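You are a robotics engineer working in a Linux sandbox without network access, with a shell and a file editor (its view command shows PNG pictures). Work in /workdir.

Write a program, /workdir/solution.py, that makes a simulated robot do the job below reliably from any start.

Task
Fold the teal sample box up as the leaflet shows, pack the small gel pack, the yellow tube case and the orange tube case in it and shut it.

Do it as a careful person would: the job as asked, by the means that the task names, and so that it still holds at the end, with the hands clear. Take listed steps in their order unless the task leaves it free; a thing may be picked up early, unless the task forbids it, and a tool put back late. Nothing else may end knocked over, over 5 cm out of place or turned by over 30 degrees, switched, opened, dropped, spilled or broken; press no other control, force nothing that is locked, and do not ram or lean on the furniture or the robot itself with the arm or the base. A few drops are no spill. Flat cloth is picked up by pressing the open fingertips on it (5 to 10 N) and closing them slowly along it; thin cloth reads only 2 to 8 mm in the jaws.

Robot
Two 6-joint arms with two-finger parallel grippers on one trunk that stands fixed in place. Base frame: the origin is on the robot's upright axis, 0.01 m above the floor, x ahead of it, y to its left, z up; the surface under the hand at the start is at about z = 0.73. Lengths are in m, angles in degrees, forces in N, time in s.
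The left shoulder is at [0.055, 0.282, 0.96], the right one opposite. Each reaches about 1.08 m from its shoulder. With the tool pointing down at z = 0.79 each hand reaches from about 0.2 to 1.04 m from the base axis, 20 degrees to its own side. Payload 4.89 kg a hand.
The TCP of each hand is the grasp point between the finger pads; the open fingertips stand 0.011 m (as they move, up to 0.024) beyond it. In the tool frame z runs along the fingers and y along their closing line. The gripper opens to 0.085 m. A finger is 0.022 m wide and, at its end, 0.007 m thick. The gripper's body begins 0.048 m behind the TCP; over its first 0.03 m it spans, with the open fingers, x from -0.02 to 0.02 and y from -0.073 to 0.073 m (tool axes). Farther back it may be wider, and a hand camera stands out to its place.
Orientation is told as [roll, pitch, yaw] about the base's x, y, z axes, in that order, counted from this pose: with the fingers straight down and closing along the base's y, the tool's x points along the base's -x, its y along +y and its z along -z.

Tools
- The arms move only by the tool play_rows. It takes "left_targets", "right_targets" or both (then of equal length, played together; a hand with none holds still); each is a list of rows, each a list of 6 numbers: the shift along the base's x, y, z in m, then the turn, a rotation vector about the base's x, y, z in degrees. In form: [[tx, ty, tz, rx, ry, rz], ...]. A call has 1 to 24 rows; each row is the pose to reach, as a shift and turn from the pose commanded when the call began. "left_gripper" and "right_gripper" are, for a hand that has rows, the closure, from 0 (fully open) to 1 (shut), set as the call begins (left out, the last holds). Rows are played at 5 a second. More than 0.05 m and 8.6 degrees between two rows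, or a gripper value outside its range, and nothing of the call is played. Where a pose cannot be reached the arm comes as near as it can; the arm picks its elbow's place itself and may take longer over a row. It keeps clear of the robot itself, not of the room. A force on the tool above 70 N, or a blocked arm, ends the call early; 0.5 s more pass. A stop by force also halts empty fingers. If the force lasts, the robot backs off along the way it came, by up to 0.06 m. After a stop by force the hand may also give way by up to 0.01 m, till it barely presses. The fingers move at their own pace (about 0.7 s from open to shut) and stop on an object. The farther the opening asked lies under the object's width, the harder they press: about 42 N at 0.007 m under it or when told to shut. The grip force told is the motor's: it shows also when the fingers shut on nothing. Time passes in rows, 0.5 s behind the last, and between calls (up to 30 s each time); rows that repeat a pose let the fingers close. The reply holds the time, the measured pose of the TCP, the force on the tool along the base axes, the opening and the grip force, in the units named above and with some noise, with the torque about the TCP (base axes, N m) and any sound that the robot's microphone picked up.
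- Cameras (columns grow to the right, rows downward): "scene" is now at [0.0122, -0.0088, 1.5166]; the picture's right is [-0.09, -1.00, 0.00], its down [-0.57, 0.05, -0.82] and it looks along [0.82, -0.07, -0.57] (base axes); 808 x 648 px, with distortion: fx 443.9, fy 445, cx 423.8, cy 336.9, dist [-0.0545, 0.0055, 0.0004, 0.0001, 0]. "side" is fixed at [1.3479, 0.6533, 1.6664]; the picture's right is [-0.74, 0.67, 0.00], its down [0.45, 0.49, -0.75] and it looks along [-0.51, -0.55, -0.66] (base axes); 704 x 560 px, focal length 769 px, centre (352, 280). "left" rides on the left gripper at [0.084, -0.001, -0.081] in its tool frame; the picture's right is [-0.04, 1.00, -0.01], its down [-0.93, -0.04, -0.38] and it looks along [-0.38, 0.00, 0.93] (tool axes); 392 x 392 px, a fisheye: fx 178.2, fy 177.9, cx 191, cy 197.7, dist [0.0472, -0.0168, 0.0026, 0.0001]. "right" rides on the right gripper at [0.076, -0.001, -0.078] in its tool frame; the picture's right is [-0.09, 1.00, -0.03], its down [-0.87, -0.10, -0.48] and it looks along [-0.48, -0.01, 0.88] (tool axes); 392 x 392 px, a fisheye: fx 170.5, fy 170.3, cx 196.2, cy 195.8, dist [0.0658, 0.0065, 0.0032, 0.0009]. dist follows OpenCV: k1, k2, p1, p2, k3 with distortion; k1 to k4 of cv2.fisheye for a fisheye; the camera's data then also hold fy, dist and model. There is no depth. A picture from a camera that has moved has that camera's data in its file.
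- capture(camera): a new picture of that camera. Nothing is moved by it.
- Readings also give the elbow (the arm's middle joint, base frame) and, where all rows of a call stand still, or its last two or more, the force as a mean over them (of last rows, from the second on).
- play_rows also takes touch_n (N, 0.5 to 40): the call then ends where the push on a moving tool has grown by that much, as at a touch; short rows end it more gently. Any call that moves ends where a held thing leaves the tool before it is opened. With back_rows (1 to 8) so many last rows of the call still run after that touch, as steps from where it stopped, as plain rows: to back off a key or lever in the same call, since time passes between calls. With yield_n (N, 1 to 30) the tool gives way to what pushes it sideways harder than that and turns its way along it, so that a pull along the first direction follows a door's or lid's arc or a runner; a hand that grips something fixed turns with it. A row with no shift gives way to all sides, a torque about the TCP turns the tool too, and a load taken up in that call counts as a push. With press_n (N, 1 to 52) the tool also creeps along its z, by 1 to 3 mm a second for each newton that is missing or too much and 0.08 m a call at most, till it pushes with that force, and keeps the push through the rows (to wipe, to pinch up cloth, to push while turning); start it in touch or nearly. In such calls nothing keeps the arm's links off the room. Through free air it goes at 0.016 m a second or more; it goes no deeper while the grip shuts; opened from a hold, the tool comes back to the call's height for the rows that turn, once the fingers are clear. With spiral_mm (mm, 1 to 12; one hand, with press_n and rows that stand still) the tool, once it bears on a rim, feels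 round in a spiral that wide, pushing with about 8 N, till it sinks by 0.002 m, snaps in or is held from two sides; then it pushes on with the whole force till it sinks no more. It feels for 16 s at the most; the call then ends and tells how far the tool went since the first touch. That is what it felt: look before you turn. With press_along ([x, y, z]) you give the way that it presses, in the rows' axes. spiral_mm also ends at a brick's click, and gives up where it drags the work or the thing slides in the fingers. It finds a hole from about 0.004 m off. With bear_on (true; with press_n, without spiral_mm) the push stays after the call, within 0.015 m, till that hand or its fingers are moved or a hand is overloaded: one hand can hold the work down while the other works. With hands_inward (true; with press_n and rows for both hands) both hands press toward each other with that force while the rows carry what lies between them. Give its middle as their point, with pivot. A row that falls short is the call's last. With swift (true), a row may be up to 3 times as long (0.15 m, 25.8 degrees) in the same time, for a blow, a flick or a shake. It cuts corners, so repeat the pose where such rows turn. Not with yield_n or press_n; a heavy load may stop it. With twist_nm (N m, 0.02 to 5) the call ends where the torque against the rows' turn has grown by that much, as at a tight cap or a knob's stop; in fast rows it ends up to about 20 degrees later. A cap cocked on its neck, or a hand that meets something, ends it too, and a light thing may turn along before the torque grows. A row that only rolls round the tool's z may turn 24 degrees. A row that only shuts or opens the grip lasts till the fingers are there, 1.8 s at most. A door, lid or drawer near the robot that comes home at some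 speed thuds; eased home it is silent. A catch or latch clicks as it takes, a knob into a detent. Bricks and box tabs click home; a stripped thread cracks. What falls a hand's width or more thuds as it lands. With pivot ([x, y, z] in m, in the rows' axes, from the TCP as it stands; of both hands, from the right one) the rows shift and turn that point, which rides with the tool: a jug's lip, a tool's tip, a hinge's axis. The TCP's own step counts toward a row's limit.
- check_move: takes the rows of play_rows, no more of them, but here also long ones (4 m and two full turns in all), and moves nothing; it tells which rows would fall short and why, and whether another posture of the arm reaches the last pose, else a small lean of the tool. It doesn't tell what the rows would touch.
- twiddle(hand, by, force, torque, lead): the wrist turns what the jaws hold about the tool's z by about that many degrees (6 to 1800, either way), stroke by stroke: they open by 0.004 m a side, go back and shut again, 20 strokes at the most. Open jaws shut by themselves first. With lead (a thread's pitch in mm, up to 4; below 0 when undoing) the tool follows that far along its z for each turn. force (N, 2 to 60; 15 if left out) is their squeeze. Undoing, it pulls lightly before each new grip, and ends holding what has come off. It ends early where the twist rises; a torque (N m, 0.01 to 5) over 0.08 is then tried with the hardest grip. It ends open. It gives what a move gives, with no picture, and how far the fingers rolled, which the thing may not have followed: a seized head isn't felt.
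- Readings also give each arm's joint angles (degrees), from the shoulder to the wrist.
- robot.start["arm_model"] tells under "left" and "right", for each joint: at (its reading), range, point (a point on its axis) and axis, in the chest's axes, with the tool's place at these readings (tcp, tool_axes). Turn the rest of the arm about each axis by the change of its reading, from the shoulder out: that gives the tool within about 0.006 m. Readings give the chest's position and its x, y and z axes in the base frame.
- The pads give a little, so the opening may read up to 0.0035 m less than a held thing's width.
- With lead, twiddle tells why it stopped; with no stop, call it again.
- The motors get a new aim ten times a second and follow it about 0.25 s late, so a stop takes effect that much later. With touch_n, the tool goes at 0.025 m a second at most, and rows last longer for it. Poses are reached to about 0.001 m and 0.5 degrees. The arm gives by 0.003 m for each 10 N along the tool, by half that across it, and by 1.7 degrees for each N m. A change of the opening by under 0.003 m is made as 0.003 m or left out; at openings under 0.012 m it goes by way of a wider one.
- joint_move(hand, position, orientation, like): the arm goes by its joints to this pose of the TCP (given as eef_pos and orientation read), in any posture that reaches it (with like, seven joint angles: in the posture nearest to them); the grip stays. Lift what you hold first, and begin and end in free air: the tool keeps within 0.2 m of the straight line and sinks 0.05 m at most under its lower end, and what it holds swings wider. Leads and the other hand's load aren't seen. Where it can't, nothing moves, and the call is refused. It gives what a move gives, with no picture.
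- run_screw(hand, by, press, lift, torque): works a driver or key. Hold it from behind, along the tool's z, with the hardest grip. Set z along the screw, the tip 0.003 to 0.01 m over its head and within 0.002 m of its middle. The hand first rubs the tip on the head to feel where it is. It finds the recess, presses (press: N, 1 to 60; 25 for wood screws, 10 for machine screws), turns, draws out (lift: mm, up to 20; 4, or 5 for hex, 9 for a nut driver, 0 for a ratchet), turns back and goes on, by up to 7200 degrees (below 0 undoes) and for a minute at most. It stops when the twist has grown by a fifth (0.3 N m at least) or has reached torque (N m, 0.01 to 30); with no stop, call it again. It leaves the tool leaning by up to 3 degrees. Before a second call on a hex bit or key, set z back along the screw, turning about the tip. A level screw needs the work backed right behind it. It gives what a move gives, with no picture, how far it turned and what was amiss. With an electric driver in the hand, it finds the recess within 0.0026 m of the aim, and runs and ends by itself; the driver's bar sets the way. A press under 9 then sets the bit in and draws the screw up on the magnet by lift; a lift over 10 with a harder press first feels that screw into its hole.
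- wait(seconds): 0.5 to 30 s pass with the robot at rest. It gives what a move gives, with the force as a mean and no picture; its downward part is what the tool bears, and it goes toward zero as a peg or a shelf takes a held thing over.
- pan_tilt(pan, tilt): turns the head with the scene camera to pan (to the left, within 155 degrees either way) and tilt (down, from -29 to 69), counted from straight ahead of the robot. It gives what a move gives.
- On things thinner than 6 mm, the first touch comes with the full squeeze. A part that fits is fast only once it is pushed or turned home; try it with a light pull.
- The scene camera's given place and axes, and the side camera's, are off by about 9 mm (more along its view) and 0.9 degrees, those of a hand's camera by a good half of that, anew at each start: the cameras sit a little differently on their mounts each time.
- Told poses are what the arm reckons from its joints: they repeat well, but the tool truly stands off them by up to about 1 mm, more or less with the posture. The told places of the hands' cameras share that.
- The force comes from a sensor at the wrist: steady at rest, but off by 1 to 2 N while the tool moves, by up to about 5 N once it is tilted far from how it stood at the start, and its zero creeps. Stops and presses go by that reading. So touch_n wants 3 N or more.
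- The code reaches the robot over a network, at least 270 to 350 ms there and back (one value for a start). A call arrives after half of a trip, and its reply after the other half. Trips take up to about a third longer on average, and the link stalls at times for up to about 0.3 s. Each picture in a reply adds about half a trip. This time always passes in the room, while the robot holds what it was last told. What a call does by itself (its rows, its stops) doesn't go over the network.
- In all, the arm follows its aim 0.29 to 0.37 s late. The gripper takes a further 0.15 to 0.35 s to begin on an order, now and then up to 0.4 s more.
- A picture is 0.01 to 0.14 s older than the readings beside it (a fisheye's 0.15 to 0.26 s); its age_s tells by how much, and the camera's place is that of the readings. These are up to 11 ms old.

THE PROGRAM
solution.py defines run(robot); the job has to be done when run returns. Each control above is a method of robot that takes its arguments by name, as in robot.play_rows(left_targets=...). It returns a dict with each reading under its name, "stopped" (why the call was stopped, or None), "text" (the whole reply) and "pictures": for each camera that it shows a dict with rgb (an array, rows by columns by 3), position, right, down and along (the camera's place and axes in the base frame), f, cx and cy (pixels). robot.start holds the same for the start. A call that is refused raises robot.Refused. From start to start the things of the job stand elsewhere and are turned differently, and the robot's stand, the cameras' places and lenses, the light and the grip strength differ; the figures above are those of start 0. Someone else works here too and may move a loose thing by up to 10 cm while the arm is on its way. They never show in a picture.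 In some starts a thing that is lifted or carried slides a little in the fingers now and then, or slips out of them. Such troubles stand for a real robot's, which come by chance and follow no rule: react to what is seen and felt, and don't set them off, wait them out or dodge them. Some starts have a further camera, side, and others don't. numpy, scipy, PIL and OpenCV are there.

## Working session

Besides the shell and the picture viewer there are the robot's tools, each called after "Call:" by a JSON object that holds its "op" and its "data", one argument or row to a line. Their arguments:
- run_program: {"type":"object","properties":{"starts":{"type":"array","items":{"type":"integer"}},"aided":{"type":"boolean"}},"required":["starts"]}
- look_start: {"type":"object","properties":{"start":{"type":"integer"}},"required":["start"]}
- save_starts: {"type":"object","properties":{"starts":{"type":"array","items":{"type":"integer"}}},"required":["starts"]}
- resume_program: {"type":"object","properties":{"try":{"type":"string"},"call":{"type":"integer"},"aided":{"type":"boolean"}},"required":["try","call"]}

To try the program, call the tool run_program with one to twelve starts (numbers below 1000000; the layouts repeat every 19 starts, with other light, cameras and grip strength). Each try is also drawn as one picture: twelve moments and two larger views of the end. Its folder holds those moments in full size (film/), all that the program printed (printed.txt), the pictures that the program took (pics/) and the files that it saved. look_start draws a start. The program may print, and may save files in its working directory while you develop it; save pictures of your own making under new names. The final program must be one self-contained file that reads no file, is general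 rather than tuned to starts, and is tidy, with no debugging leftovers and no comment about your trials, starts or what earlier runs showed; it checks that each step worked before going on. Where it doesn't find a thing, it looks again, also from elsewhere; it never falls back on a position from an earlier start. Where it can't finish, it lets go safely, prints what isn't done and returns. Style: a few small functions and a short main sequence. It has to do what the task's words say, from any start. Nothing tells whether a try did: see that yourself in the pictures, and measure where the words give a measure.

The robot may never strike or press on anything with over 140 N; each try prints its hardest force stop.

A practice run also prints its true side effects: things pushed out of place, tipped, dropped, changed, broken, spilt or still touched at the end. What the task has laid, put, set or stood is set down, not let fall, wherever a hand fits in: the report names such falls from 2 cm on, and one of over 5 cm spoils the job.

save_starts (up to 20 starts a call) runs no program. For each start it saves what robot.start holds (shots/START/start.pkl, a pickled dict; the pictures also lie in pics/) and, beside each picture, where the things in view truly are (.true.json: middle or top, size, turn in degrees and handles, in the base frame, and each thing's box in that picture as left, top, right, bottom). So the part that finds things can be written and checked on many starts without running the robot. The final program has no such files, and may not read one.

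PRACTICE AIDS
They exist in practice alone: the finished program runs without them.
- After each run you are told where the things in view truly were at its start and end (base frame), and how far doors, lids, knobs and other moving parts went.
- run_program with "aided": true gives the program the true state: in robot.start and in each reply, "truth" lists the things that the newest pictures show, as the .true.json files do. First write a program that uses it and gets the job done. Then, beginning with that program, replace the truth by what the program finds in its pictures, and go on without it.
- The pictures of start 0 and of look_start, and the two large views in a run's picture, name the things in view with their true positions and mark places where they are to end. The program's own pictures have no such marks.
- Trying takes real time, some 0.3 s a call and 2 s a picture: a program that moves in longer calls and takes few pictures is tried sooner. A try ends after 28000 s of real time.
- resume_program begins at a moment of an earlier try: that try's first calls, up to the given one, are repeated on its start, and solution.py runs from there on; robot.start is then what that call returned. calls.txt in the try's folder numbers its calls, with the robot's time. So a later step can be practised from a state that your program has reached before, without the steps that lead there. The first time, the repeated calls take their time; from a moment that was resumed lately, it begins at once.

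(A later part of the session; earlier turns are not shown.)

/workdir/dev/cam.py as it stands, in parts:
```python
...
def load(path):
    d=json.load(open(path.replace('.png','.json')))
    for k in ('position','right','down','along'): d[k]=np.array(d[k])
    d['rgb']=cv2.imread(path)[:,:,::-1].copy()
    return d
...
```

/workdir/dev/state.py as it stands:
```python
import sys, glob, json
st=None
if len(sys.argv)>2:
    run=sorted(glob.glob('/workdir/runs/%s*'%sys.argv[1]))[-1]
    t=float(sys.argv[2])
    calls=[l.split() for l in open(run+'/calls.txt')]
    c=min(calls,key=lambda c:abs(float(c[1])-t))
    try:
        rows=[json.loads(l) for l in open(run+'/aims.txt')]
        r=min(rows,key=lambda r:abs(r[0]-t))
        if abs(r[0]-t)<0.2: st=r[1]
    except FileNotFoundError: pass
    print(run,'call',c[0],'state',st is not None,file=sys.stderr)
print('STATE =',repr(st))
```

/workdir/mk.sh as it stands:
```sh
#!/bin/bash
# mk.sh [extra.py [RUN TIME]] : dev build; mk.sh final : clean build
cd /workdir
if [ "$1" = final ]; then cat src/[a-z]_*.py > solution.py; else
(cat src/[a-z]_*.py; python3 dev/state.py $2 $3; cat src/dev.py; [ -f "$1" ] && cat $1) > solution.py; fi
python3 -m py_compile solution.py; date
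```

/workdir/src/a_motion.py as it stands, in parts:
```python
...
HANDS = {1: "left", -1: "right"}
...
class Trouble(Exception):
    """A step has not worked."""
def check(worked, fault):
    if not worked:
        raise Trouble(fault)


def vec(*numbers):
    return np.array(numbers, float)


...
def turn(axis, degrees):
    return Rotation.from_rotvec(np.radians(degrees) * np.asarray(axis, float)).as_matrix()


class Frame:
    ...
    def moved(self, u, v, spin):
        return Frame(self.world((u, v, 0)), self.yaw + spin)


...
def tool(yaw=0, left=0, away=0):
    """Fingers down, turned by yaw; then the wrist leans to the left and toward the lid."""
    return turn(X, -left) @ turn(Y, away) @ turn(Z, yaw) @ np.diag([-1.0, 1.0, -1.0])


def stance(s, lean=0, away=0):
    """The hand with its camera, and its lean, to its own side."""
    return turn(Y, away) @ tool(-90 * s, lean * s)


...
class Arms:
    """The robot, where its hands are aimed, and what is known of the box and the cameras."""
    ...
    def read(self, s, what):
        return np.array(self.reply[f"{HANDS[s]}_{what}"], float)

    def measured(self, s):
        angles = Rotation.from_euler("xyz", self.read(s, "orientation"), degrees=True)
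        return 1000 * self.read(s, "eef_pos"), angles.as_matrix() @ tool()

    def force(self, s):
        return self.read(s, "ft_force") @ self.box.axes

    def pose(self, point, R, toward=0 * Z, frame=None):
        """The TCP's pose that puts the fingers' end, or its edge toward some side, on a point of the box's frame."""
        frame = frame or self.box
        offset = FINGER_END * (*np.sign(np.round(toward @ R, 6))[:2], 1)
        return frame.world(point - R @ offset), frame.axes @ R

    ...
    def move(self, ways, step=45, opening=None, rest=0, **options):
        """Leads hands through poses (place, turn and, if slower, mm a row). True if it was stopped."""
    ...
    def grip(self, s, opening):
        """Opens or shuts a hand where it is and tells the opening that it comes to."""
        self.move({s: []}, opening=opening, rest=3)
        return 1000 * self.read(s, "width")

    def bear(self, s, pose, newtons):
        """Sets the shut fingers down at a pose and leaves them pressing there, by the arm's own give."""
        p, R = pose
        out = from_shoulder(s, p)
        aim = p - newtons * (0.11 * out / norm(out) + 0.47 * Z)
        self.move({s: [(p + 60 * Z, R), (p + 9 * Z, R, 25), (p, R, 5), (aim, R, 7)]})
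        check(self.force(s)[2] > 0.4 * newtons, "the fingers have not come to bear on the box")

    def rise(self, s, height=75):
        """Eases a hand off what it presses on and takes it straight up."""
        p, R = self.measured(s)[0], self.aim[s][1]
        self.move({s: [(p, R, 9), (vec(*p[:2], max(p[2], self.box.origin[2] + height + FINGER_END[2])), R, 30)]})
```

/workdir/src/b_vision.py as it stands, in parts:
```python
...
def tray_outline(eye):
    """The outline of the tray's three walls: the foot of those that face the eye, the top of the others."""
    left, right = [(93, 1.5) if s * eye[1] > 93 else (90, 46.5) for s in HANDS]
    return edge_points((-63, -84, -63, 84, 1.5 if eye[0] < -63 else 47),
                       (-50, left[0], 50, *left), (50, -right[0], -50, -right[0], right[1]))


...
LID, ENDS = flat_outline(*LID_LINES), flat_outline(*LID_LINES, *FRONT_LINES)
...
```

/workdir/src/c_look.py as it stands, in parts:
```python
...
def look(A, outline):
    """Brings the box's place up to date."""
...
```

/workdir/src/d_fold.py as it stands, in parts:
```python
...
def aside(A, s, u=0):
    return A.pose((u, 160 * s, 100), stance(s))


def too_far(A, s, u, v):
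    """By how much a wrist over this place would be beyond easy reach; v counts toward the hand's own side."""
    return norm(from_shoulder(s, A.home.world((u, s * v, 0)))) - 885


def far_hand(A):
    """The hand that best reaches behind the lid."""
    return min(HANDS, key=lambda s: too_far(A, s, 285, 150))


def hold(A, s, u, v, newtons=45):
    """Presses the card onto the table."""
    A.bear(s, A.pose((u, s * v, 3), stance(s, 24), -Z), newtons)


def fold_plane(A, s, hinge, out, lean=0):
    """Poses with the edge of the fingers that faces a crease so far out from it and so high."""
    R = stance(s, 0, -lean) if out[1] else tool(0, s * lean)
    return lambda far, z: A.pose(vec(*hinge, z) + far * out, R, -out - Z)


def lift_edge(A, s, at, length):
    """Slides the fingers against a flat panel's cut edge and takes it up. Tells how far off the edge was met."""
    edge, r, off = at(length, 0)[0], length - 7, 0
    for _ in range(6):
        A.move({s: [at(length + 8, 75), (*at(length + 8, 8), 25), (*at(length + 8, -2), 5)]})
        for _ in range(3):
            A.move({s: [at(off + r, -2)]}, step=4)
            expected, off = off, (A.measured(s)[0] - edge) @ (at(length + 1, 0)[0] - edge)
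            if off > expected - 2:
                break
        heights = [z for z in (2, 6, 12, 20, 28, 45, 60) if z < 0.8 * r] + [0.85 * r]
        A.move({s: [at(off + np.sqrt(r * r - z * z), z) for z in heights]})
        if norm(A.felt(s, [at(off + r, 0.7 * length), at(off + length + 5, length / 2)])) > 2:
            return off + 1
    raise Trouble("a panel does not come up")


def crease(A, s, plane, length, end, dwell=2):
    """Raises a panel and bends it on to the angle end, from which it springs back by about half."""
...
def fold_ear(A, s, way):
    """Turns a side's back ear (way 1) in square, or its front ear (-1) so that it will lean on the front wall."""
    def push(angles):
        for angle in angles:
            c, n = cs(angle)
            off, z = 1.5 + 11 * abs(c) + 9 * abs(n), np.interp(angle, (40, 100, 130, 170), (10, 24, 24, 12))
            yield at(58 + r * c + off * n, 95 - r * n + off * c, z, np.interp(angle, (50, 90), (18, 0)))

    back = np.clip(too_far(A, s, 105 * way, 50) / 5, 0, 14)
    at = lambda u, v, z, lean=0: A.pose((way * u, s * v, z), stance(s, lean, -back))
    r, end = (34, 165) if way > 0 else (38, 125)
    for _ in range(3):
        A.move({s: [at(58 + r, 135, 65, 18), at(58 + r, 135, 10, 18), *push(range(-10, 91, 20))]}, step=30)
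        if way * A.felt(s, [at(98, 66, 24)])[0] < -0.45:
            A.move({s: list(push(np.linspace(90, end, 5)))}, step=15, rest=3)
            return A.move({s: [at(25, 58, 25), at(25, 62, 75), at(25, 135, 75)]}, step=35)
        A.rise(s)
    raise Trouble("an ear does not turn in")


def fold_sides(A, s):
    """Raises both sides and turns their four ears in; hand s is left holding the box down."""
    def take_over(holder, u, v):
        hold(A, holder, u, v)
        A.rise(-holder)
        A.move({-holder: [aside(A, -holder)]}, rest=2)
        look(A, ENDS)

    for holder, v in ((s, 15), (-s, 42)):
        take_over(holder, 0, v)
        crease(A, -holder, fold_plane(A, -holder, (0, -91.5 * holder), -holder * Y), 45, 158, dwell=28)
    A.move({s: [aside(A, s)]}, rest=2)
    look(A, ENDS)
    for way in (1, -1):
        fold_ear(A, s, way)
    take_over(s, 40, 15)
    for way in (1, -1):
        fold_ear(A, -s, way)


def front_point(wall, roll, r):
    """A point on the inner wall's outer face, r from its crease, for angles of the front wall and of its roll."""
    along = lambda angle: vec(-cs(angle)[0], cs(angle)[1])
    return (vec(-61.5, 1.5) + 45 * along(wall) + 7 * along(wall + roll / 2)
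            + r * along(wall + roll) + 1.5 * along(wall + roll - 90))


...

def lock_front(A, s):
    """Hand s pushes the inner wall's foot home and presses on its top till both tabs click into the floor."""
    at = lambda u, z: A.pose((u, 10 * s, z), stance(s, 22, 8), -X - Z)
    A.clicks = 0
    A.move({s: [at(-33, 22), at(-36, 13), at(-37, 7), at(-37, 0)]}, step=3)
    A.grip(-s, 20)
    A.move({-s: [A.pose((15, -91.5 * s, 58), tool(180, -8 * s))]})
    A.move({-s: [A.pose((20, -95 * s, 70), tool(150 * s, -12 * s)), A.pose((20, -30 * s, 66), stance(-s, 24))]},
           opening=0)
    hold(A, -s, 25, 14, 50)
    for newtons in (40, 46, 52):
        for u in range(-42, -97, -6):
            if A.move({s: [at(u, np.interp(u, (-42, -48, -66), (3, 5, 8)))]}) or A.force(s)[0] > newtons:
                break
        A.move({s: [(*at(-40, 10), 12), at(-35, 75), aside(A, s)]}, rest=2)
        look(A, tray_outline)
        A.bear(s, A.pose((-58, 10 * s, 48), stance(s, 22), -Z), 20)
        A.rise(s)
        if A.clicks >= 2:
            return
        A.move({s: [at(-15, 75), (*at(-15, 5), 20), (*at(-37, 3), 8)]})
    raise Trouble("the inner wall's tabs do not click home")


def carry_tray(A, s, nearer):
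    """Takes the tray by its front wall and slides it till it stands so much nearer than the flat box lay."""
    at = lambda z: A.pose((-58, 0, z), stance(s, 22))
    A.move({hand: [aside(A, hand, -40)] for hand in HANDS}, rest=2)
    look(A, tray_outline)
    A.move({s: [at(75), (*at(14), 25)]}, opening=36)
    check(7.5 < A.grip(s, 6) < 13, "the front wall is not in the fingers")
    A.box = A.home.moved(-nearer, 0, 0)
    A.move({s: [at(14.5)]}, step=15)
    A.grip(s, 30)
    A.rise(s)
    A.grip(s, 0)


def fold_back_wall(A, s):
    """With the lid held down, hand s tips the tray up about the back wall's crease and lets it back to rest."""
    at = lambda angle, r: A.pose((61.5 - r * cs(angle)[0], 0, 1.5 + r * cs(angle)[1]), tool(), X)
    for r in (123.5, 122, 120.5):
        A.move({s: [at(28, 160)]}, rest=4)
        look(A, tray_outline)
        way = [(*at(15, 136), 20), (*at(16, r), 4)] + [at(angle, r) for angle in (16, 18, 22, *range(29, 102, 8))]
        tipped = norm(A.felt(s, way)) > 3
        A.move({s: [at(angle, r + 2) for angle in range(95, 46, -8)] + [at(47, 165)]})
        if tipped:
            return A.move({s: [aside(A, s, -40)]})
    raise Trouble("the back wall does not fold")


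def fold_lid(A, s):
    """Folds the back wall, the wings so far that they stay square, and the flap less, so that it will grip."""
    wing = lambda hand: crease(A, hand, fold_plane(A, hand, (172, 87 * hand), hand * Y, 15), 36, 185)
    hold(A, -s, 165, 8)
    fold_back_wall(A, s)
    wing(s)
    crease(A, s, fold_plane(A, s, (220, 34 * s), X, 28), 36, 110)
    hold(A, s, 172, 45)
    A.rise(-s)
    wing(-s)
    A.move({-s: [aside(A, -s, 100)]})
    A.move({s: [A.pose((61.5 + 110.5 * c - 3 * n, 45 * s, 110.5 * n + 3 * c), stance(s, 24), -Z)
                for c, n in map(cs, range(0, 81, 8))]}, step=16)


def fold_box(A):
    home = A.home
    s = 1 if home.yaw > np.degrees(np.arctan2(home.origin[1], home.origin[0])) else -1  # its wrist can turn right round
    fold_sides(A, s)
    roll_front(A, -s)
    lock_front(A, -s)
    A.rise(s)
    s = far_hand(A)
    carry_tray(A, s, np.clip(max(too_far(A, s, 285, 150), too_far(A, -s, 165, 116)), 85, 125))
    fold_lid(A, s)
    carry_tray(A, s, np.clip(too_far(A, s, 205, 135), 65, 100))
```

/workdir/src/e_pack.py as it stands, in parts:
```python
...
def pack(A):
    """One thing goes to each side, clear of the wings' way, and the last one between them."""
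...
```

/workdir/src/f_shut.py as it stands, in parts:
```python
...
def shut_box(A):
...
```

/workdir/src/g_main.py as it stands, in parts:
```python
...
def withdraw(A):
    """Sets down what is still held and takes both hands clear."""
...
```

```bash
cd /workdir && grep -n "u%d\|u-\|'z%" dev/steps.py runs/030*/solution.py 2>/dev/null | head; ls runs/030_start0; awk '$1+0>160 && $1+0<222' runs/043_start7/log.txt | cut -c1-120;  grep "lift_edge [LR](-1[0-9][0-9]" runs/043_start2/log.txt | cut -c1-120
```

```text
runs/030_start0/solution.py:280:        show(A, 'z%d' % z)
runs/030_start0/solution.py:290:        show(A, 'u%d' % u)
runs/030_start0/solution.py:295:        show(A, 'z%d' % z, [s])
aims.txt
calls.txt
film
film.png
log.txt
pics
printed.txt
solution.py
162.0 take_over/rise L(-2 33 77) F(0.3 0.7 0.6)  
163.9 take_over L(-0 160 101) F(-0.2 -0.5 1.1)  
169.3 fold_ear L(70 64 23) F(3.4 5.3 0.8) box(-8 -15 2) y6 t0 LS92 LBE74
172.1 fold_ear/felt L(98 65 24) F(-1.1 0.9 -0.6) box(-7 -14 2) y6 t0 LS88 LBE41
176.7 fold_ear L(29 72 15) F(0.0 -1.0 1.9) box(-7 -13 2) y6 t0 LS70 LBE172
178.9 fold_ear L(25 135 76) F(-0.6 -0.3 -0.6) box(-6 -12 2) y6 t0 LBE92
182.6 fold_ear L(-74 61 20) F(-22.3 14.0 1.3) box(5 -15 2) y5 t0 LS92 LFE86
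185.5 fold_ear/felt L(-98 66 24) F(0.3 -0.1 0.3) box(4 -14 2) y5 t0 LS87 LFE46
190.1 fold_ear L(-49 55 24) F(-1.5 -0.7 0.5) box(4 -13 2) y5 t0 LS78 LFE147
192.2 fold_ear L(-25 134 75) F(-0.2 -0.5 0.5)  LS74 LFE80
193.7 roll_front L(-0 160 100) F(-0.3 -0.3 0.5) box(3 -13 2) y5 t0 
199.8 lift_edge L(-175 -0 0) F(-2.8 0.7 6.3) box(-1 0 2) y0 t0 
201.5 lift_edge L(-169 -1 1) F(-26.0 2.0 11.6)  
204.0 lift_edge L(-121 -1 75) F(-3.4 -1.2 1.8)  FW36 WT33 IW13
206.9 lift_edge/felt L(-173 -0 48) F(0.3 -0.1 0.8)  FW13 WT14 IW1
213.7 roll_front L(-67 -0 77) F(-2.7 0.6 0.6) box(-2 1 2) y0 t0 RS75 LFE86 RFE87 FW81 WT24 IW7
216.8 roll_front/felt L(-135 0 51) F(0.0 0.7 0.3)  LFE80 RFE72 FW42 WT15 IW2
221.3 pinch_side/rise R(40 -0 77) F(0.5 0.8 0.3)  
225.8 lift_edge R(-175 0 -1) F(-1.1 0.5 4.4) box(0 0 1) y0 t0 
227.6 lift_edge R(-167 0 -1) F(-20.1 -0.4 9.6)  
231.1 lift_edge R(-117 0 75) F(-0.1 0.3 -0.2) box(2 0 1) y0 t0 WT6
238.0 lift_edge R(-175 -0 -1) F(1.0 -0.8 2.8)  
240.0 lift_edge R(-165 -0 -1) F(-19.8 -0.7 10.7)  
242.6 lift_edge R(-116 1 74) F(-2.2 0.2 -0.5)  FW44 WT23 IW11
```

```bash
cd /workdir && sed -n 268,298p runs/030_start0/solution.py; grep -n "def fold_ear" -A24 dev/steps.py; python3 -c "
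import json
t=json.load(open('shots/7/pics/000_scene.true.json'))
t=t if isinstance(t,list) else t['things']
for x in t:
    if 'ear' in x['name'] or 'back wall' in x['name'] or 'front wall' in x['name'] or 'left side' in x['name']: print({k:v for k,v in x.items() if k not in('box',)})
" | cut -c1-330
```

```text
    for w in (44, 30, 22, 15, 8, 0, 30):
        A.move({s: [A.pose((-63 + max(w, 10) / 2, s * 45, 10), R)]}, opening=w, rest=3)
        show(A, 'w%d' % w, [s])
        if w == 30: A.move({-s: [finger(A, -s, -10, 10, 50, 15, -1)]})


def run(robot):
    A = resume(robot)
    s = -1
    at = lambda u, z: A.pose((u, s * 10, z), turn(Y, 8) @ stance(s, 22), tip(x=11, y=-s * 7.5))
    for u, z in ((-33, 22), (-36, 13), (-37, 7), (-37, 0)):
        A.move({s: [at(u, z)]})
        show(A, 'z%d' % z)
    A.move({1: [A.aim[1]]}, opening=20, rest=3)
    show(A, 'open')
    A.move({1: [A.pose((15, 91.5, 58), tool(180, 8))]})
    show(A, 'up')
    A.move({1: [A.pose((20, 95, 70), tool(-150, 12)), hold_pose(A, 1, 20, 30, 60)]}, opening=0)
    show(A, 'over')
    hold(A, 1, 25, 14, 50)
    for u, z in ((-42, 3), (-48, 5), (-54, 6), (-60, 7), (-66, 8), (-72, 8), (-78, 8), (-84, 8), (-90, 8)):
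        A.move({s: [at(u, z)]})
        show(A, 'u%d' % u)
        if A.force(s)[0] > 45: break
    A.move({s: [at(-40, 10), at(-35, 60), at(-63, 60)]})
    for z in (52, 48, 44, 40, 60):
        A.move({s: [at(-66, z)]})
        show(A, 'z%d' % z, [s])
    snap(A, 'scene', 'right', 'side')
    show(A)
56:def fold_ear(A, s, e, end=165):
57-    R = stance(s)
58-    r = 38 if e < 0 else 34
59-    def at(a):
60-        c, n = cs(a)
61-        z = np.interp(a, (40, 100, 130, 170), (8, 24, 24, 12))
62-        off = 1.5 + 11 * abs(c) + 9 * abs(n)
63-        return A.pose((e * (58 + r * c + off * n), s * (95 - r * n + off * c), z), R)
64-    out = lambda z: A.pose((e * (58 + r), s * 135, z), R)
65-    A.move({s: [out(40), out(8)] + [at(a) for a in (-10, 10, 30, 50, 70, 90)]})
66-    show(A, 'ear90', [s])
67-    A.move({s: [at(a) for a in np.linspace(90, end, 5)[1:]]}, rest=3)
68-    show(A, 'earover', [s])
69-    A.move({s: [A.pose((e * 25, s * 58, 25), R), A.pose((e * 25, s * 62, 65), R), A.pose((0, s * 135, 60), R)]}, step=35)
70-    show(A, 'free', [s])
71-
72-def chain(a, b, r):
73-    """Point on the inner wall's outer face, r from its crease, with the front wall at a and the roll at b."""
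74-    d = lambda t: vec(-cs(t)[0], 0, cs(t)[1])
75-    return vec(-61.5, 0, 1.5) + 45 * d(a) + 7 * d(a + b / 2) + r * d(a + b) + 1.5 * d(a + b - 90)
76-
77-def lift_front(A, s):
78-    R, corner = tool(), tip(x=-11)
79-    at = lambda out, z: A.pose((-61.5 - out, s * 12, z), R, corner)
80-    arc = lambda a, r: at(r * cs(a)[0], 0.2 + r * cs(a)[1])
{'name': 'teal sample box left front ear', 'centre': [0.697, 0.007, 0.736], 'handles': [[0.673, 0.003, 0.736]], 'moves': 'turns', 'axis': [0.21, 0.98, 0.0], 'pivot': [0.725, 0.002, 0.736], 'now': -0.0, 'shut_open': [90.0, 0.0]}
{'name': 'teal sample box front wall', 'centre': [0.676, -0.105, 0.736], 'moves': 'turns', 'axis': [0.21, 0.98, 0.0], 'pivot': [0.698, -0.109, 0.736], 'now': -0.0, 'shut_open': [90.0, 0.0]}
{'name': 'teal sample box left side', 'centre': [0.782, -0.01, 0.736], 'moves': 'turns', 'axis': [0.98, -0.21, 0.0], 'pivot': [0.777, -0.033, 0.736], 'now': 0.0, 'shut_open': [90.0, 0.0]}
{'name': 'teal sample box right front ear', 'centre': [0.65, -0.216, 0.736], 'handles': [[0.629, -0.207, 0.736]], 'moves': 'turns', 'axis': [0.21, 0.98, 0.0], 'pivot': [0.678, -0.222, 0.736], 'now': -0.0, 'shut_open': [90.0, 0.0]}
{'name': 'teal sample box left back ear', 'centre': [0.864, -0.028, 0.736], 'handles': [[0.881, -0.041, 0.736]], 'moves': 'turns', 'axis': [-0.21, -0.98, 0.0], 'pivot': [0.839, -0.022, 0.736], 'now': 0.0, 'shut_open': [90.0, 0.0]}
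{'name': 'teal sample box back wall', 'centre': [0.841, -0.139, 0.736], 'moves': 'turns', 'axis': [-0.21, -0.98, 0.0], 'pivot': [0.819, -0.135, 0.736], 'now': -0.0, 'shut_open': [90.0, 0.0]}
{'name': 'teal sample box right back ear', 'centre': [0.817, -0.251, 0.736], 'handles': [[0.836, -0.251, 0.736]], 'moves': 'turns', 'axis': [-0.21, -0.98, 0.0], 'pivot': [0.792, -0.246, 0.736], 'now': 0.0, 'shut_open': [90.0, 0.0]}
```

```bash
cd /workdir && python3 - <<'E'
p='src/d_fold.py'; s=open(p).read()
s=s.replace('''def too_far(A''','''def look_from_aside(A, s, outline):
    A.move({s: [aside(A, s)]}, rest=2)
    look(A, outline)


def too_far(A''',1)
s=s.replace('''    for _ in range(3):
        A.move({s: [at(58 + r, 135, 65, 18)''','''    for _ in range(3):
        look_from_aside(A, s, ENDS)
        A.move({s: [at(58 + r, 135, 65, 18)''')
s=s.replace("[at(25, 58, 25), at(25, 62, 75), at(25, 135, 75)]","[at(25, 58, 25), at(25, 62, 75)]")
i=s.index('def fold_sides'); j=s.index('def front_point')
s=s[:i]+'''def fold_sides(A, s):
    """Raises both sides and turns their four ears in; hand s is left holding the box down."""
    for holder, v in ((s, 15), (-s, 42)):
        hold(A, holder, 0, v)
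        A.rise(-holder)
        look_from_aside(A, -holder, ENDS)
        crease(A, -holder, fold_plane(A, -holder, (0, -91.5 * holder), -holder * Y), 45, 158, dwell=28)
    for way in (-1, 1):
        fold_ear(A, s, way)
    hold(A, s, 40, 15)
    A.rise(-s)
    for way in (-1, 1):
        fold_ear(A, -s, way)


'''+s[j:]
s=s.replace('''    A.move({s: [aside(A, s)]}, rest=2)
    look(A, ENDS)
    lift_edge''','''    look_from_aside(A, s, ENDS)
    lift_edge''')
i=s.index('def lock_front'); j=s.index('def carry_tray')
s=s[:i]+'''def push_foot_home(A, s, at):
    """Pushes the inner wall's foot past its tight spot on the floor. True if it has gone all the way."""
    for far in range(42, 97, 6):
        A.move({s: [at(-far, np.interp(far, (42, 66), (0, 5)))]})
        gap = (A.measured(-s)[0] - A.measured(s)[0]) @ A.box.axes[:, 0]
        if A.force(s)[0] > (41 if gap > 64 else 50):
            break
    A.move({s: [at(-40, 4)]}, step=12)
    return gap > 64


def lock_front(A, s):
    """Hand s pushes the inner wall upright and presses on its top till both tabs click into the floor."""
    at = lambda u, z: A.pose((u, 10 * s, z), stance(s, 22, 8), -X - Z)
    A.clicks = 0
    A.move({s: [at(-33, 20), at(-36, 11), at(-37, 5), at(-37, -2)]}, step=3)
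    A.grip(-s, 20)
    A.move({-s: [A.pose((15, -91.5 * s, 58), tool(180, -8 * s))]})
    A.move({-s: [A.pose((20, -95 * s, 70), tool(150 * s, -12 * s)), A.pose((20, -30 * s, 66), stance(-s, 24))]},
           opening=0)
    hold(A, -s, 25, 14, 52)
    for _ in range(3):
        if push_foot_home(A, s, at):
            A.move({s: [at(-35, 75)]})
            look_from_aside(A, s, tray_outline)
            A.bear(s, A.pose((-58, 10 * s, 48), stance(s, 22), -Z), 20)
            A.rise(s)
            if A.clicks >= 2:
                return
            A.move({s: [at(-25, 75), (*at(-25, 8), 20)]})
        A.move({s: [at(-38, -2)]}, step=5)
    raise Trouble("the inner wall's tabs do not click home")


'''+s[j:]
open(p,'w').write(s)
E
grep -n "np.interp" src/*.py | cut -c1-170; ./mk.sh
```

```text
src/d_fold.py:69:            off, z = 1.5 + 11 * abs(c) + 9 * abs(n), np.interp(angle, (40, 100, 130, 170), (10, 24, 24, 12))
src/d_fold.py:70:            yield at(58 + r * c + off * n, 95 - r * n + off * c, z, np.interp(angle, (50, 90), (18, 0)))
src/d_fold.py:132:        A.move({s: [at(-far, np.interp(far, (42, 66), (0, 5)))]})
src/f_shut.py:10:    away = np.interp(lid, (0, 45, 68, 90), (0, 22, 22, 0))
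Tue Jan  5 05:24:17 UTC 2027
```

Call:
{"op": "run_program", "data": {
  "starts": [0,7],
  "aided": true
}}

```text
start 0: the program ran to its end; ended at 438 s after 210 calls; force stops 0; side effects: none; picture: runs/044_start0/film.png
truly, at the start (base frame, m): teal sample box middle [0.756, 0.013, 0.732], turned -100.0 degrees; small gel pack middle [0.74, 0.238, 0.739]; teal sample box inside top [0.757, 0.012, 0.733], turned -100.0 degrees; yellow tube case middle [0.891, -0.203, 0.741], turned -7.0 degrees; orange tube case middle [0.666, -0.204, 0.741], turned -158.0 degrees; teal sample box left front ear middle [0.691, 0.14, 0.732], turned to -0.0 degrees (shut 90.0, open 0.0); teal sample box left side middle [0.776, 0.125, 0.732], turned to 0.0 degrees (shut 90.0, open 0.0); teal sample box wall top middle [0.647, 0.032, 0.732], turned to -0.0 degrees (shut 90.0, open 0.0); teal sample box inner wall middle [0.622, 0.037, 0.732], turned to 0.0 degrees (shut 90.0, open 0.0); teal sample box front wall middle [0.673, 0.028, 0.732], turned to -0.0 degrees (shut 90.0, open 0.0); teal sample box left back ear middle [0.858, 0.11, 0.732], turned to 0.0 degrees (shut 90.0, open 0.0); teal sample box back wall middle [0.838, -0.003, 0.732], turned to -0.0 degrees (shut 90.0, open 0.0); teal sample box right front ear middle [0.65, -0.084, 0.732], turned to -0.0 degrees (shut 90.0, open 0.0); teal sample box left lid wing middle [0.937, 0.085, 0.732], turned to 0.0 degrees (shut 90.0, open 0.0); teal sample box right side middle [0.735, -0.1, 0.732], turned to 0.0 degrees (shut 90.0, open 0.0); teal lab t-shirt middle [0.96, 0.484, 0.776], its own corners (two of the hem, then the upper outer ends) [[1.002, 0.582, 0.732], [0.984, 0.551, 0.732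], [0.921, 0.582, 0.761], [0.934, 0.58, 0.734]], the middle of its top edge [0.938, 0.426, 0.809], 12% lying open
truly, at the end (base frame, m): teal sample box middle [0.718, 0.039, 0.732], turned -104.0 degrees; small gel pack middle [0.74, 0.238, 0.739]; teal sample box inside top [0.72, 0.038, 0.733], turned -104.0 degrees; yellow tube case middle [0.891, -0.203, 0.741], turned -7.0 degrees; orange tube case middle [0.666, -0.204, 0.741], turned -158.0 degrees; teal sample box left front ear middle [0.676, 0.113, 0.754], turned to 89.6 degrees (shut 90.0, open 0.0); teal sample box left side middle [0.74, 0.128, 0.754], turned to 90.4 degrees (shut 90.0, open 0.0); teal sample box wall top middle [0.661, 0.052, 0.777], turned to 82.9 degrees (shut 90.0, open 0.0)
truly, parts that move: teal sample box left front ear turns from 90 (shut) to 0 (open) degrees: -0 at the start, -32.1 to 126.4 on the way, 89.6 at the end; teal sample box left side turns from 90 (shut) to 0 (open) degrees: 0 at the start, 0 to 147.6 on the way, 90.4 at the end; teal sample box wall top turns from 90 (shut) to 0 (open) degrees: -0 at the start, -0 to 98.5 on the way, 82.9 at the end; teal sample box inner wall turns from 90 (shut) to 0 (open) degrees: 0 at the start, -0.6 to 109.7 on the way, 96.1 at the end; teal sample box front wall turns from 90 (shut) to 0 (open) degrees: -0 at the start, -0 to 90.6 on the way, 89.4 at the end; teal sample box left back ear turns from 90 (shut) to 0 (open) degrees: 0 at the start, -32.1 to 165.3 on the way, 87 at the end; teal sample box back wall turns from 90 (shut) to 0 (open) degrees: -0 at the start, -0.2 to 85.1 on the way, 34.4 at the end; teal sample box right front ear turns from 90 (shut) to 0 (open) degrees: -0 at the start, -32.4 to 126.3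 on the way, 89.6 at the end
Stopped because the front wall is not in the fingers. Not done: folding the box, packing it, shutting it.

start 7: the program ran to its end; ended at 426 s after 217 calls; force stops 0; side effects: none; picture: runs/044_start7/film.png
truly, at the start (base frame, m): teal sample box middle [0.758, -0.122, 0.736], turned -102.0 degrees; small gel pack middle [0.683, 0.133, 0.743]; teal sample box inside top [0.76, -0.122, 0.737], turned -102.0 degrees; yellow tube case middle [0.776, -0.345, 0.744], turned 175.0 degrees; orange tube case middle [0.558, -0.349, 0.744], turned -172.0 degrees; teal sample box left front ear middle [0.697, 0.007, 0.736], turned to -0.0 degrees (shut 90.0, open 0.0); teal sample box inner wall middle [0.626, -0.094, 0.736], turned to 0.0 degrees (shut 90.0, open 0.0); teal sample box wall top middle [0.651, -0.099, 0.736], turned to -0.0 degrees (shut 90.0, open 0.0); teal sample box front wall middle [0.676, -0.105, 0.736], turned to -0.0 degrees (shut 90.0, open 0.0); teal sample box left side middle [0.782, -0.01, 0.736], turned to 0.0 degrees (shut 90.0, open 0.0); teal sample box right front ear middle [0.65, -0.216, 0.736], turned to -0.0 degrees (shut 90.0, open 0.0); teal sample box right side middle [0.735, -0.234, 0.736], turned to 0.0 degrees (shut 90.0, open 0.0); teal sample box left back ear middle [0.864, -0.028, 0.736], turned to 0.0 degrees (shut 90.0, open 0.0); teal sample box back wall middle [0.841, -0.139, 0.736], turned to -0.0 degrees (shut 90.0, open 0.0); teal sample box right back ear middle [0.817, -0.251, 0.736], turned to 0.0 degrees (shut 90.0, open 0.0)
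truly, at the end (base frame, m): teal sample box middle [0.717, -0.033, 0.736], turned -129.0 degrees; small gel pack middle [0.683, 0.133, 0.743]; teal sample box inside top [0.718, -0.034, 0.737], turned -129.0 degrees; yellow tube case middle [0.776, -0.345, 0.744], turned 175.0 degrees; orange tube case middle [0.558, -0.349, 0.744], turned -172.0 degrees; teal sample box right lid wing middle [0.771, -0.185, 0.809], turned to 96.9 degrees (shut 90.0, open 0.0); teal sample box right side middle [0.66, -0.104, 0.759], turned to 90.0 degrees (shut 90.0, open 0.0); teal sample box right back ear middle [0.722, -0.122, 0.758], turned to 87.4 degrees (shut 90.0, open 0.0); teal sample box right front ear middle [0.632, -0.045, 0.758], turned to 89.6 degrees (shut 90.0, open 0.0)
truly, parts that move: teal sample box left front ear turns from 90 (shut) to 0 (open) degrees: -0 at the start, -28 to 125.7 on the way, 89.6 at the end; teal sample box inner wall turns from 90 (shut) to 0 (open) degrees: 0 at the start, -1.2 to 109.2 on the way, 96.3 at the end; teal sample box wall top turns from 90 (shut) to 0 (open) degrees: -0 at the start, -0 to 98.5 on the way, 82.7 at the end; teal sample box front wall turns from 90 (shut) to 0 (open) degrees: -0 at the start, -0 to 90.6 on the way, 89.4 at the end; teal sample box left side turns from 90 (shut) to 0 (open) degrees: 0 at the start, 0 to 146.6 on the way, 90.4 at the end; teal sample box right front ear turns from 90 (shut) to 0 (open) degrees: -0 at the start, -35.7 to 126 on the way, 89.6 at the end; teal sample box right side turns from 90 (shut) to 0 (open) degrees: 0 at the start, 0 to 148.4 on the way, 90 at the end; teal sample box left back ear turns from 90 (shut) to 0 (open) degrees: 0 at the start, -27.9 to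 166.1 on the way, 87.4 at the end
Stopped because the front wall is not in the fingers. Not done: folding the box, packing it, shutting it.
```

```bash
cd /workdir; awk '/fold_ear/{p=1} /lift_edge/{p=0} p' runs/044_start7/log.txt | grep "felt (\|62 7\|fit" | cut -c1-90; awk '/push_foot/{p=1} /withdraw/{p=0} p' runs/044_start0/log.txt | cut -c1-130
```

```text
      felt (0.75 0.78 0.60)
      fit True [58, 0, 41] moved (0.1 -0.2 -0.0) ERR (0.4 0.0 -0.3 -0.1)
      felt (-1.73 -0.07 -0.50)
      fit True [52, 41, 0] moved (0.1 0.4 0.1) ERR (0.4 0.6 -0.3 -0.0)
      felt (1.33 0.49 0.30)
168.2 fold_ear L(-25 62 75) F(0.3 -0.8 0.6) box(0 -1 2) y0 t0 LS75 LFE72
      fit True [54, 44, 0] moved (0.5 -0.5 -0.1) ERR (0.5 0.6 -0.3 0.0)
      felt (-1.05 -0.33 -1.30)
184.3 fold_ear L(25 62 76) F(-0.4 -0.4 -0.6)  LS79 LBE89
      fit True [53, 45, 0] moved (0.2 -0.1 0.0) ERR (0.5 0.6 -0.3 -0.0)
270.0 push_foot_home L(-29 -0 7) F(9.1 -0.5 7.2)  FW89 IW60
271.2 push_foot_home L(-31 -0 7) F(23.2 -2.9 1.4)  WT96 IW62
272.5 push_foot_home L(-35 0 10) F(27.5 -3.6 2.6) box(-3 0 1) y1 t0 WT93 IW67
273.7 push_foot_home L(-41 -0 10) F(28.8 -4.4 0.7) box(-4 0 1) y2 t0 WT76 IW94
274.9 push_foot_home L(-47 0 12) F(30.2 -3.8 -0.5) box(-5 -1 1) y2 t0 WT70 IW106
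276.3 push_foot_home L(-51 -0 12) F(40.0 -5.1 -1.1) box(-9 0 1) y3 t0 IW108
277.6 push_foot_home L(-54 0 13) F(46.2 -5.5 -0.4) box(-11 0 1) y3 t0 IW110
279.4 push_foot_home L(-32 -1 7) F(0.4 -0.2 0.6) box(-9 0 1) y3 t0 WT82 IW97 heard: click, click
281.7 lock_front L(-27 -1 78) F(0.5 -0.5 0.2)  
283.9 look_from_aside L(0 159 99) F(-0.5 -0.3 -0.9)  
      fit True [49, 13, 16] moved (-6.3 -0.8 3.1) ERR (1.8 -0.4 0.2 0.3)
288.8 lock_front/bear L(-58 -1 52) F(0.8 -2.8 19.7) box(-1 0 1) y0 t0 
290.4 lock_front/rise L(-58 -1 75) F(0.5 -0.0 0.5)  
292.6 fold_box/rise R(25 -5 77) F(-1.6 0.3 -0.9)  
295.7 carry_tray L(-40 159 99) F(-0.8 0.1 0.2) R(-40 -160 100) F(-0.5 0.0 0.2)  
      fit True [47, 10, 13] moved (0.7 -0.7 -0.3) ERR (1.6 -0.6 0.2 -0.2)
299.9 carry_tray R(-58 0 14) F(-1.2 0.6 0.0) w36.0 g0 box(-2 1 1) y0 t0 
302.3 carry_tray/grip R(-58 0 14) F(-1.1 0.7 0.2) w9.6 g28 box(0 1 1) y0 t0 
304.6 carry_tray R(-58 -0 14) F(-1.4 0.9 0.3) w9.6 g28 box(1 1 1) y-1 t0 
306.8 carry_tray/grip R(-58 -0 14) F(-1.1 0.9 0.2) w30.4 g0 box(0 1 1) y-1 t0 
308.6 carry_tray/rise R(-58 -0 77) F(-0.7 1.0 -0.4) w30.4 g0  
310.9 carry_tray/grip R(-58 -0 77) F(-0.5 0.9 -0.4)  
314.7 hold/bear L(165 -3 7) F(1.3 -4.7 36.5)  
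318.7 fold_back_wall R(-91 -1 77) F(0.7 -0.3 -0.1)  
      fit True [39, 0, 43] moved (1.7 -0.3 -0.3) ERR (1.7 -0.6 0.2 -0.0)
327.2 fold_back_wall/felt R(74 0 128) F(0.4 1.9 7.1) box(55 2 62) y0 t85 BW85
      felt (0.12 2.06 7.50)
331.5 fold_back_wall R(-63 -1 122) F(0.2 -0.4 0.3) box(9 1 35) y0 t34 BW34
334.8 fold_back_wall R(-41 -160 100) F(0.0 1.0 -0.2)  RBE87
338.2 lift_edge R(178 -143 1) F(0.1 0.9 1.1)  
340.0 lift_edge R(179 -133 1) F(-3.8 -16.3 3.4)  
342.0 lift_edge R(179 -116 32) F(-2.3 -11.3 10.6) box(9 1 36) y1 t34 RW57
346.0 lift_edge/felt R(179 -139 19) F(0.0 1.0 0.3) box(9 1 35) y1 t34 RW29
      felt (2.40 11.45 -10.30)
351.3 crease R(180 -71 6) F(0.1 2.2 6.0)  RW172
355.2 crease/felt R(179 -133 37) F(-0.0 0.6 -0.3)  RW97
      felt (-0.25 -1.88 -6.40)
358.1 crease R(179 -133 77) F(-1.0 0.5 -0.5)  
362.8 lift_edge R(275 -27 2) F(-0.6 1.0 0.2)  
364.6 lift_edge R(266 -28 3) F(13.6 1.9 -0.4) box(9 2 35) y0 t34 FL2
366.7 lift_edge R(248 -28 33) F(7.5 1.1 4.9) box(8 3 36) y0 t34 FL57
369.8 lift_edge/felt R(269 -27 21) F(-2.0 0.5 -0.4) box(8 3 35) y0 t34 FL28
      felt (-9.12 0.30 -4.90)
375.1 crease R(223 -27 32) F(2.8 0.5 1.7)  FL101
379.0 crease/felt R(264 -28 38) F(-1.8 -0.0 -0.5)  FL55
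      felt (-4.06 -0.57 -2.20)
381.9 crease R(265 -27 78) F(-1.3 0.8 -1.3)  
386.9 hold/bear R(172 -35 6) F(-2.3 5.7 35.9) box(8 3 36) y0 t34 
390.1 fold_lid/rise L(163 -2 77) F(0.3 -0.0 0.2)  
393.2 lift_edge L(180 142 1) F(-0.4 -0.6 3.2)  
395.0 lift_edge L(180 136 1) F(-1.7 21.5 4.1) box(9 2 36) y0 t34 
397.0 lift_edge L(180 119 32) F(-2.7 11.9 11.3)  LW57
400.1 lift_edge/felt L(179 140 20) F(-0.1 -0.5 0.0)  LW28
      felt (2.54 -12.24 -10.90)
405.4 crease L(180 74 7) F(0.2 0.4 7.4)  LW172
409.3 crease/felt L(179 134 37) F(0.5 -0.4 0.4)  LW97
      felt (0.05 -1.31 -7.30)
412.2 crease L(179 135 76) F(0.6 -0.7 0.0)  
413.7 fold_lid L(100 159 100) F(0.6 0.2 -0.1)  
418.1 fold_lid R(78 -35 113) F(-1.0 0.3 -0.6) box(9 2 35) y0 t34 
421.2 carry_tray L(-40 159 100) F(-1.0 0.7 0.3) R(-40 -160 100) F(1.0 0.2 -0.4)  
      fit False [6, 2, 1] moved (2.0 11.4 -10.1) ERR (-6.8 9.9 -34.0 -9.9)
      OVERRIDE
425.3 carry_tray R(-58 0 14) F(-0.9 0.8 0.3) w36.0 g0 box(39 18 1) y-3 t0 
427.8 carry_tray/grip R(-58 -0 14) F(-0.7 0.7 0.2) w6.0 g0  
```

```bash
cd /workdir && awk '/push_foot/{p=1} /withdraw/{p=0} p' runs/044_start7/log.txt | grep "push_foot\|fit\|felt (\|BW\|W9\|FL" | cut -c1-110; python3 - <<'E'
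p='/workdir/src/d_fold.py'; s=open(p).read()
i=s.index('def carry_tray'); j=s.index('def fold_back_wall')
s=s[:i]+'''def round_front_wall(A, s, z, tipped=0):
    hinge = vec(61.5, 0, 1.5)
    return A.pose(hinge + turn(Y, tipped) @ (vec(-58, 0, z) - hinge), stance(s, 22, tipped))


def take_tray(A, s, tipped=0):
    A.move({s: [round_front_wall(A, s, 80, tipped), (*round_front_wall(A, s, 19, tipped), 25)]}, opening=36)
    check(7.5 < A.grip(s, 6) < 13, "the front wall is not in the fingers")


def put_tray(A, s, nearer):
    """Slides the tray till it stands so much nearer than the flat box lay, and lets go of it."""
    A.box = A.home.moved(-nearer, 0, 0)
    A.move({s: [round_front_wall(A, s, 21)]}, step=15)
    A.grip(s, 30)
    A.rise(s)
    A.grip(s, 0)


'''+s[j:]
i=s.index('    A.move({-s: [aside(A, -s, 100)]})'); j=s.index('def fold_box')
s=s[:i]+'''    take_tray(A, -s, tipped=35)
    A.rise(s)
    A.move({s: [aside(A, s, 100)]})
    A.move({-s: [round_front_wall(A, -s, 21, tipped) for tipped in range(30, -1, -6)]})


'''+s[j:]
i=s.index('    A.rise(s)\n    s = far_hand(A)')
s=s[:i]+'''    A.rise(s)
    A.move({hand: [aside(A, hand, -40)] for hand in HANDS}, rest=2)
    look(A, tray_outline)
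    s = far_hand(A)
    take_tray(A, s)
    put_tray(A, s, np.clip(max(too_far(A, s, 285, 150), too_far(A, -s, 165, 116)), 85, 125))
    fold_lid(A, s)
    put_tray(A, -s, np.clip(too_far(A, s, 205, 135), 65, 100))


'''
s=s.replace("def look_from_aside(A, s, outline):\n    A.move({s: [aside(A, s)]}, rest=2)","def look_from_aside(A, s, outline):\n    A.move({s: [aside(A, s)]}, rest=2)")
open(p,'w').write(s)
E
sed -i 's/edge_points((-63, -84, -63, 84, 1.5 if eye\[0\] < -63 else 47)/edge_points((-61.5, -84, -61.5, 84, 1.5 if eye[0] < -63 else 47)/' src/b_vision.py
(python3 dev/dry.py 0 7  &  python3 dev/dry.py 16 15; wait)
cat > tmp/x.py <<'E'
def run(robot):
    A = Arms(robot); s = far_hand(A)
    take_tray(A, -s, tipped=35)
    A.rise(s)
    A.move({s: [aside(A, s, 100)]})
    A.move({-s: [round_front_wall(A, -s, 21, tipped) for tipped in range(30, -1, -6)]})
    put_tray(A, -s, np.clip(too_far(A, s, 205, 135), 65, 100))
    try:
        pack(A); shut_box(A)
    except Trouble as t: print(t)
    withdraw(A)
E
./mk.sh tmp/x.py 044_start0 412.2
```

```text
254.3 push_foot_home L(-30 0 8) F(8.8 0.0 6.7)  IW59
255.4 push_foot_home L(-32 0 8) F(21.8 -2.2 2.7) box(-2 0 2) y0 t0 FW89 WT96 IW62
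256.5 push_foot_home L(-36 0 10) F(28.3 -2.5 2.2) box(-4 -1 2) y1 t0 WT94 IW65
257.6 push_foot_home L(-42 0 11) F(28.2 -2.4 2.0) box(-5 -1 2) y1 t0 WT78 IW90
258.7 push_foot_home L(-48 0 12) F(31.7 -4.2 0.7) box(-6 -1 2) y1 t0 WT70 IW106
259.8 push_foot_home L(-52 0 13) F(39.3 -7.0 0.1) box(-10 -1 2) y2 t0 IW108
261.0 push_foot_home L(-54 1 14) F(47.1 -5.9 -2.1) box(-12 0 2) y2 t0 
262.7 push_foot_home L(-33 -0 7) F(0.1 0.8 1.9) box(-10 -1 2) y2 t0 WT82 IW97 heard: click, click
      fit True [57, 15, 16] moved (-7.1 0.7 2.7) ERR (2.1 1.3 -0.3 0.2)
      fit False [58, 12, 12] moved (0.6 -0.9 -0.1) ERR (2.0 0.9 -0.3 -0.1)
      fit True [54, 0, 46] moved (1.9 0.3 -0.0) ERR (1.7 0.1 -0.3 -0.3)
308.6 fold_back_wall/felt R(75 -0 128) F(-0.2 -0.1 8.1) box(55 0 63) y0 t85 FW91 BW85
      felt (-0.50 -0.52 8.10)
312.7 fold_back_wall R(-63 -1 122) F(0.1 0.7 -0.2) box(9 0 36) y0 t34 FW89 BW34
      felt (-0.09 0.90 0.50)
      felt (-0.01 4.90 -2.80)
345.9 crease/felt R(179 -133 37) F(-0.1 0.5 -0.3)  RW97
      felt (0.12 -0.08 -4.90)
354.8 lift_edge R(265 -28 4) F(16.0 3.8 0.0) box(8 1 36) y0 t34 FL4
357.8 lift_edge R(247 -28 33) F(9.1 0.3 7.1)  FL58
360.8 lift_edge/felt R(269 -27 22) F(0.4 0.8 0.5)  FL29
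      felt (-9.40 0.47 -7.00)
365.9 crease R(223 -27 32) F(4.7 -0.0 0.6)  FL101
369.6 crease/felt R(264 -27 39) F(0.1 1.0 -0.1)  FL55
      felt (-4.71 0.54 -0.50)
      felt (5.31 -12.06 -11.50)
399.3 crease/felt L(179 135 36) F(-0.8 -0.3 -0.4)  LW97
      felt (1.63 -0.47 -7.40)
      fit False [11, 5, 5] moved (16.0 -4.8 -2.4) ERR (7.8 -6.3 -34.3 -2.0)
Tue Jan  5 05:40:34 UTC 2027Traceback (most recent call last):
  File "/workdir/dev/dry.py", line 61, in <module>
    m['park'](A); m['fold_box'](A); m['shut_box'](A)
                  ~~~~~~~~~~~~~^^^
  File "sol", line 548, in fold_box
  File "sol", line 491, in lock_front
Trouble: the inner wall's tabs do not click home
Traceback (most recent call last):
  File "/workdir/dev/dry.py", line 61, in <module>
    m['park'](A); m['fold_box'](A); m['shut_box'](A)
                  ~~~~~~~~~~~~~^^^
  File "sol", line 548, in fold_box
  File "sol", line 491, in lock_front
Trouble: the inner wall's tabs do not click home
/workdir/runs/044_start0 call 198 state True
```

```bash
cd /workdir && sed -i "s/    m\['park'\](A); m\['fold_box'\]/    pf=m['push_foot_home']; m['push_foot_home']=lambda *a:pf(*a) or True\n    m['park'](A); m['fold_box']/" dev/dry.py && (python3 dev/dry.py 0 7  &  python3 dev/dry.py 16 15; wait)
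```

```text
0 calls 143 time 359 | clear <lambda>:60 8 (22, 22) | clear crease:390 8 (22, 22) | clear roll_front:457 15 (22, 17) | clear lock_front:480 10 (4, 0) | clear lock_front:483 16 (0, 4)
7 calls 143 time 360 | clear <lambda>:60 9 (22, 22) | clear crease:390 9 (22, 22) | elbow roll_front:457 24 l | clear roll_front:457 15 (22, 17) | clear lock_front:480 10 (4, 0) | clear lock_front:483 16 (0, 4) | elbow take_tray:500 22 l
16 calls 143 time 360 | clear <lambda>:60 8 (22, 22) | clear crease:390 8 (22, 22) | clear roll_front:457 15 (17, 22) | clear lock_front:480 10 (7, 11) | clear lock_front:483 17 (11, 7) | elbow take_tray:500 22 r
15 calls 143 time 358 | clear <lambda>:60 9 (22, 22) | clear crease:390 9 (22, 22) | clear roll_front:457 15 (17, 22) | clear lock_front:480 10 (7, 11) | clear lock_front:483 17 (11, 7)
```

Call:
{"op": "resume_program", "data": {
  "try": "044_start0",
  "call": 198,
  "aided": true
}}

```text
start 0: the program ran to its end; ended at 692 s after 116 calls; force stops 0; side effects: none; picture: runs/045_start0/film.png
truly, at the start (base frame, m): teal sample box middle [0.756, 0.013, 0.732], turned -100.0 degrees; small gel pack middle [0.74, 0.238, 0.739]; teal sample box inside top [0.757, 0.012, 0.733], turned -100.0 degrees; yellow tube case middle [0.891, -0.203, 0.741], turned -7.0 degrees; orange tube case middle [0.666, -0.204, 0.741], turned -158.0 degrees; teal sample box left front ear middle [0.691, 0.14, 0.732], turned to -0.0 degrees (shut 90.0, open 0.0); teal sample box left side middle [0.776, 0.125, 0.732], turned to 0.0 degrees (shut 90.0, open 0.0); teal sample box wall top middle [0.647, 0.032, 0.732], turned to -0.0 degrees (shut 90.0, open 0.0); teal sample box inner wall middle [0.622, 0.037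, 0.732], turned to 0.0 degrees (shut 90.0, open 0.0); teal sample box front wall middle [0.673, 0.028, 0.732], turned to -0.0 degrees (shut 90.0, open 0.0); teal sample box left back ear middle [0.858, 0.11, 0.732], turned to 0.0 degrees (shut 90.0, open 0.0); teal sample box back wall middle [0.838, -0.003, 0.732], turned to -0.0 degrees (shut 90.0, open 0.0); teal sample box right front ear middle [0.65, -0.084, 0.732], turned to -0.0 degrees (shut 90.0, open 0.0); teal sample box left lid wing middle [0.937, 0.085, 0.732], turned to 0.0 degrees (shut 90.0, open 0.0); teal sample box right side middle [0.735, -0.1, 0.732], turned to 0.0 degrees (shut 90.0, open 0.0); teal lab t-shirt middle [0.96, 0.484, 0.776], its own corners (two of the hem, then the upper outer ends) [[1.002, 0.582, 0.732], [0.984, 0.551, 0.732], [0.921, 0.582, 0.761], [0.934, 0.58, 0.734]], the middle of its top edge [0.938, 0.426, 0.809], 12% lying open
truly, at the end (base frame, m): teal sample box middle [0.701, 0.03, 0.732], turned -98.0 degrees; small gel pack middle [0.714, 0.084, 0.742]; teal sample box inside top [0.703, 0.03, 0.733], turned -98.0 degrees; yellow tube case middle [0.698, -0.027, 0.744], turned -98.0 degrees; orange tube case middle [0.703, 0.028, 0.744], turned -98.0 degrees; teal sample box left front ear middle [0.652, 0.101, 0.754], turned to 89.6 degrees (shut 90.0, open 0.0); teal sample box left side middle [0.714, 0.121, 0.754], turned to 90.2 degrees (shut 90.0, open 0.0); teal sample box left lid wing middle [0.77, 0.107, 0.819], turned to 96.5 degrees (shut 90.0, open 0.0); teal sample box wall top middle [0.643, 0.038, 0.777], turned to 82.9 degrees (shut 90.0, open 0.0)
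truly, parts that move: teal sample box left front ear turns from 90 (shut) to 0 (open) degrees: -0 at the start, -32.1 to 126.4 on the way, 89.6 at the end; teal sample box left side turns from 90 (shut) to 0 (open) degrees: 0 at the start, 0 to 147.6 on the way, 90.2 at the end; teal sample box wall top turns from 90 (shut) to 0 (open) degrees: -0 at the start, -0 to 98.5 on the way, 82.9 at the end; teal sample box inner wall turns from 90 (shut) to 0 (open) degrees: 0 at the start, -0.6 to 109.7 on the way, 96.1 at the end; teal sample box front wall turns from 90 (shut) to 0 (open) degrees: -0 at the start, -0 to 90.6 on the way, 89.4 at the end; teal sample box left back ear turns from 90 (shut) to 0 (open) degrees: 0 at the start, -32.1 to 165.3 on the way, 87.1 at the end; teal sample box back wall turns from 90 (shut) to 0 (open) degrees: -0 at the start, -0.2 to 90.6 on the way, 86.9 at the end; teal sample box right front ear turns from 90 (shut) to 0 (open) degrees: -0 at the start, -32.4 to 126.3 on the way, 89.6 at the end
the lid does not stay down
```

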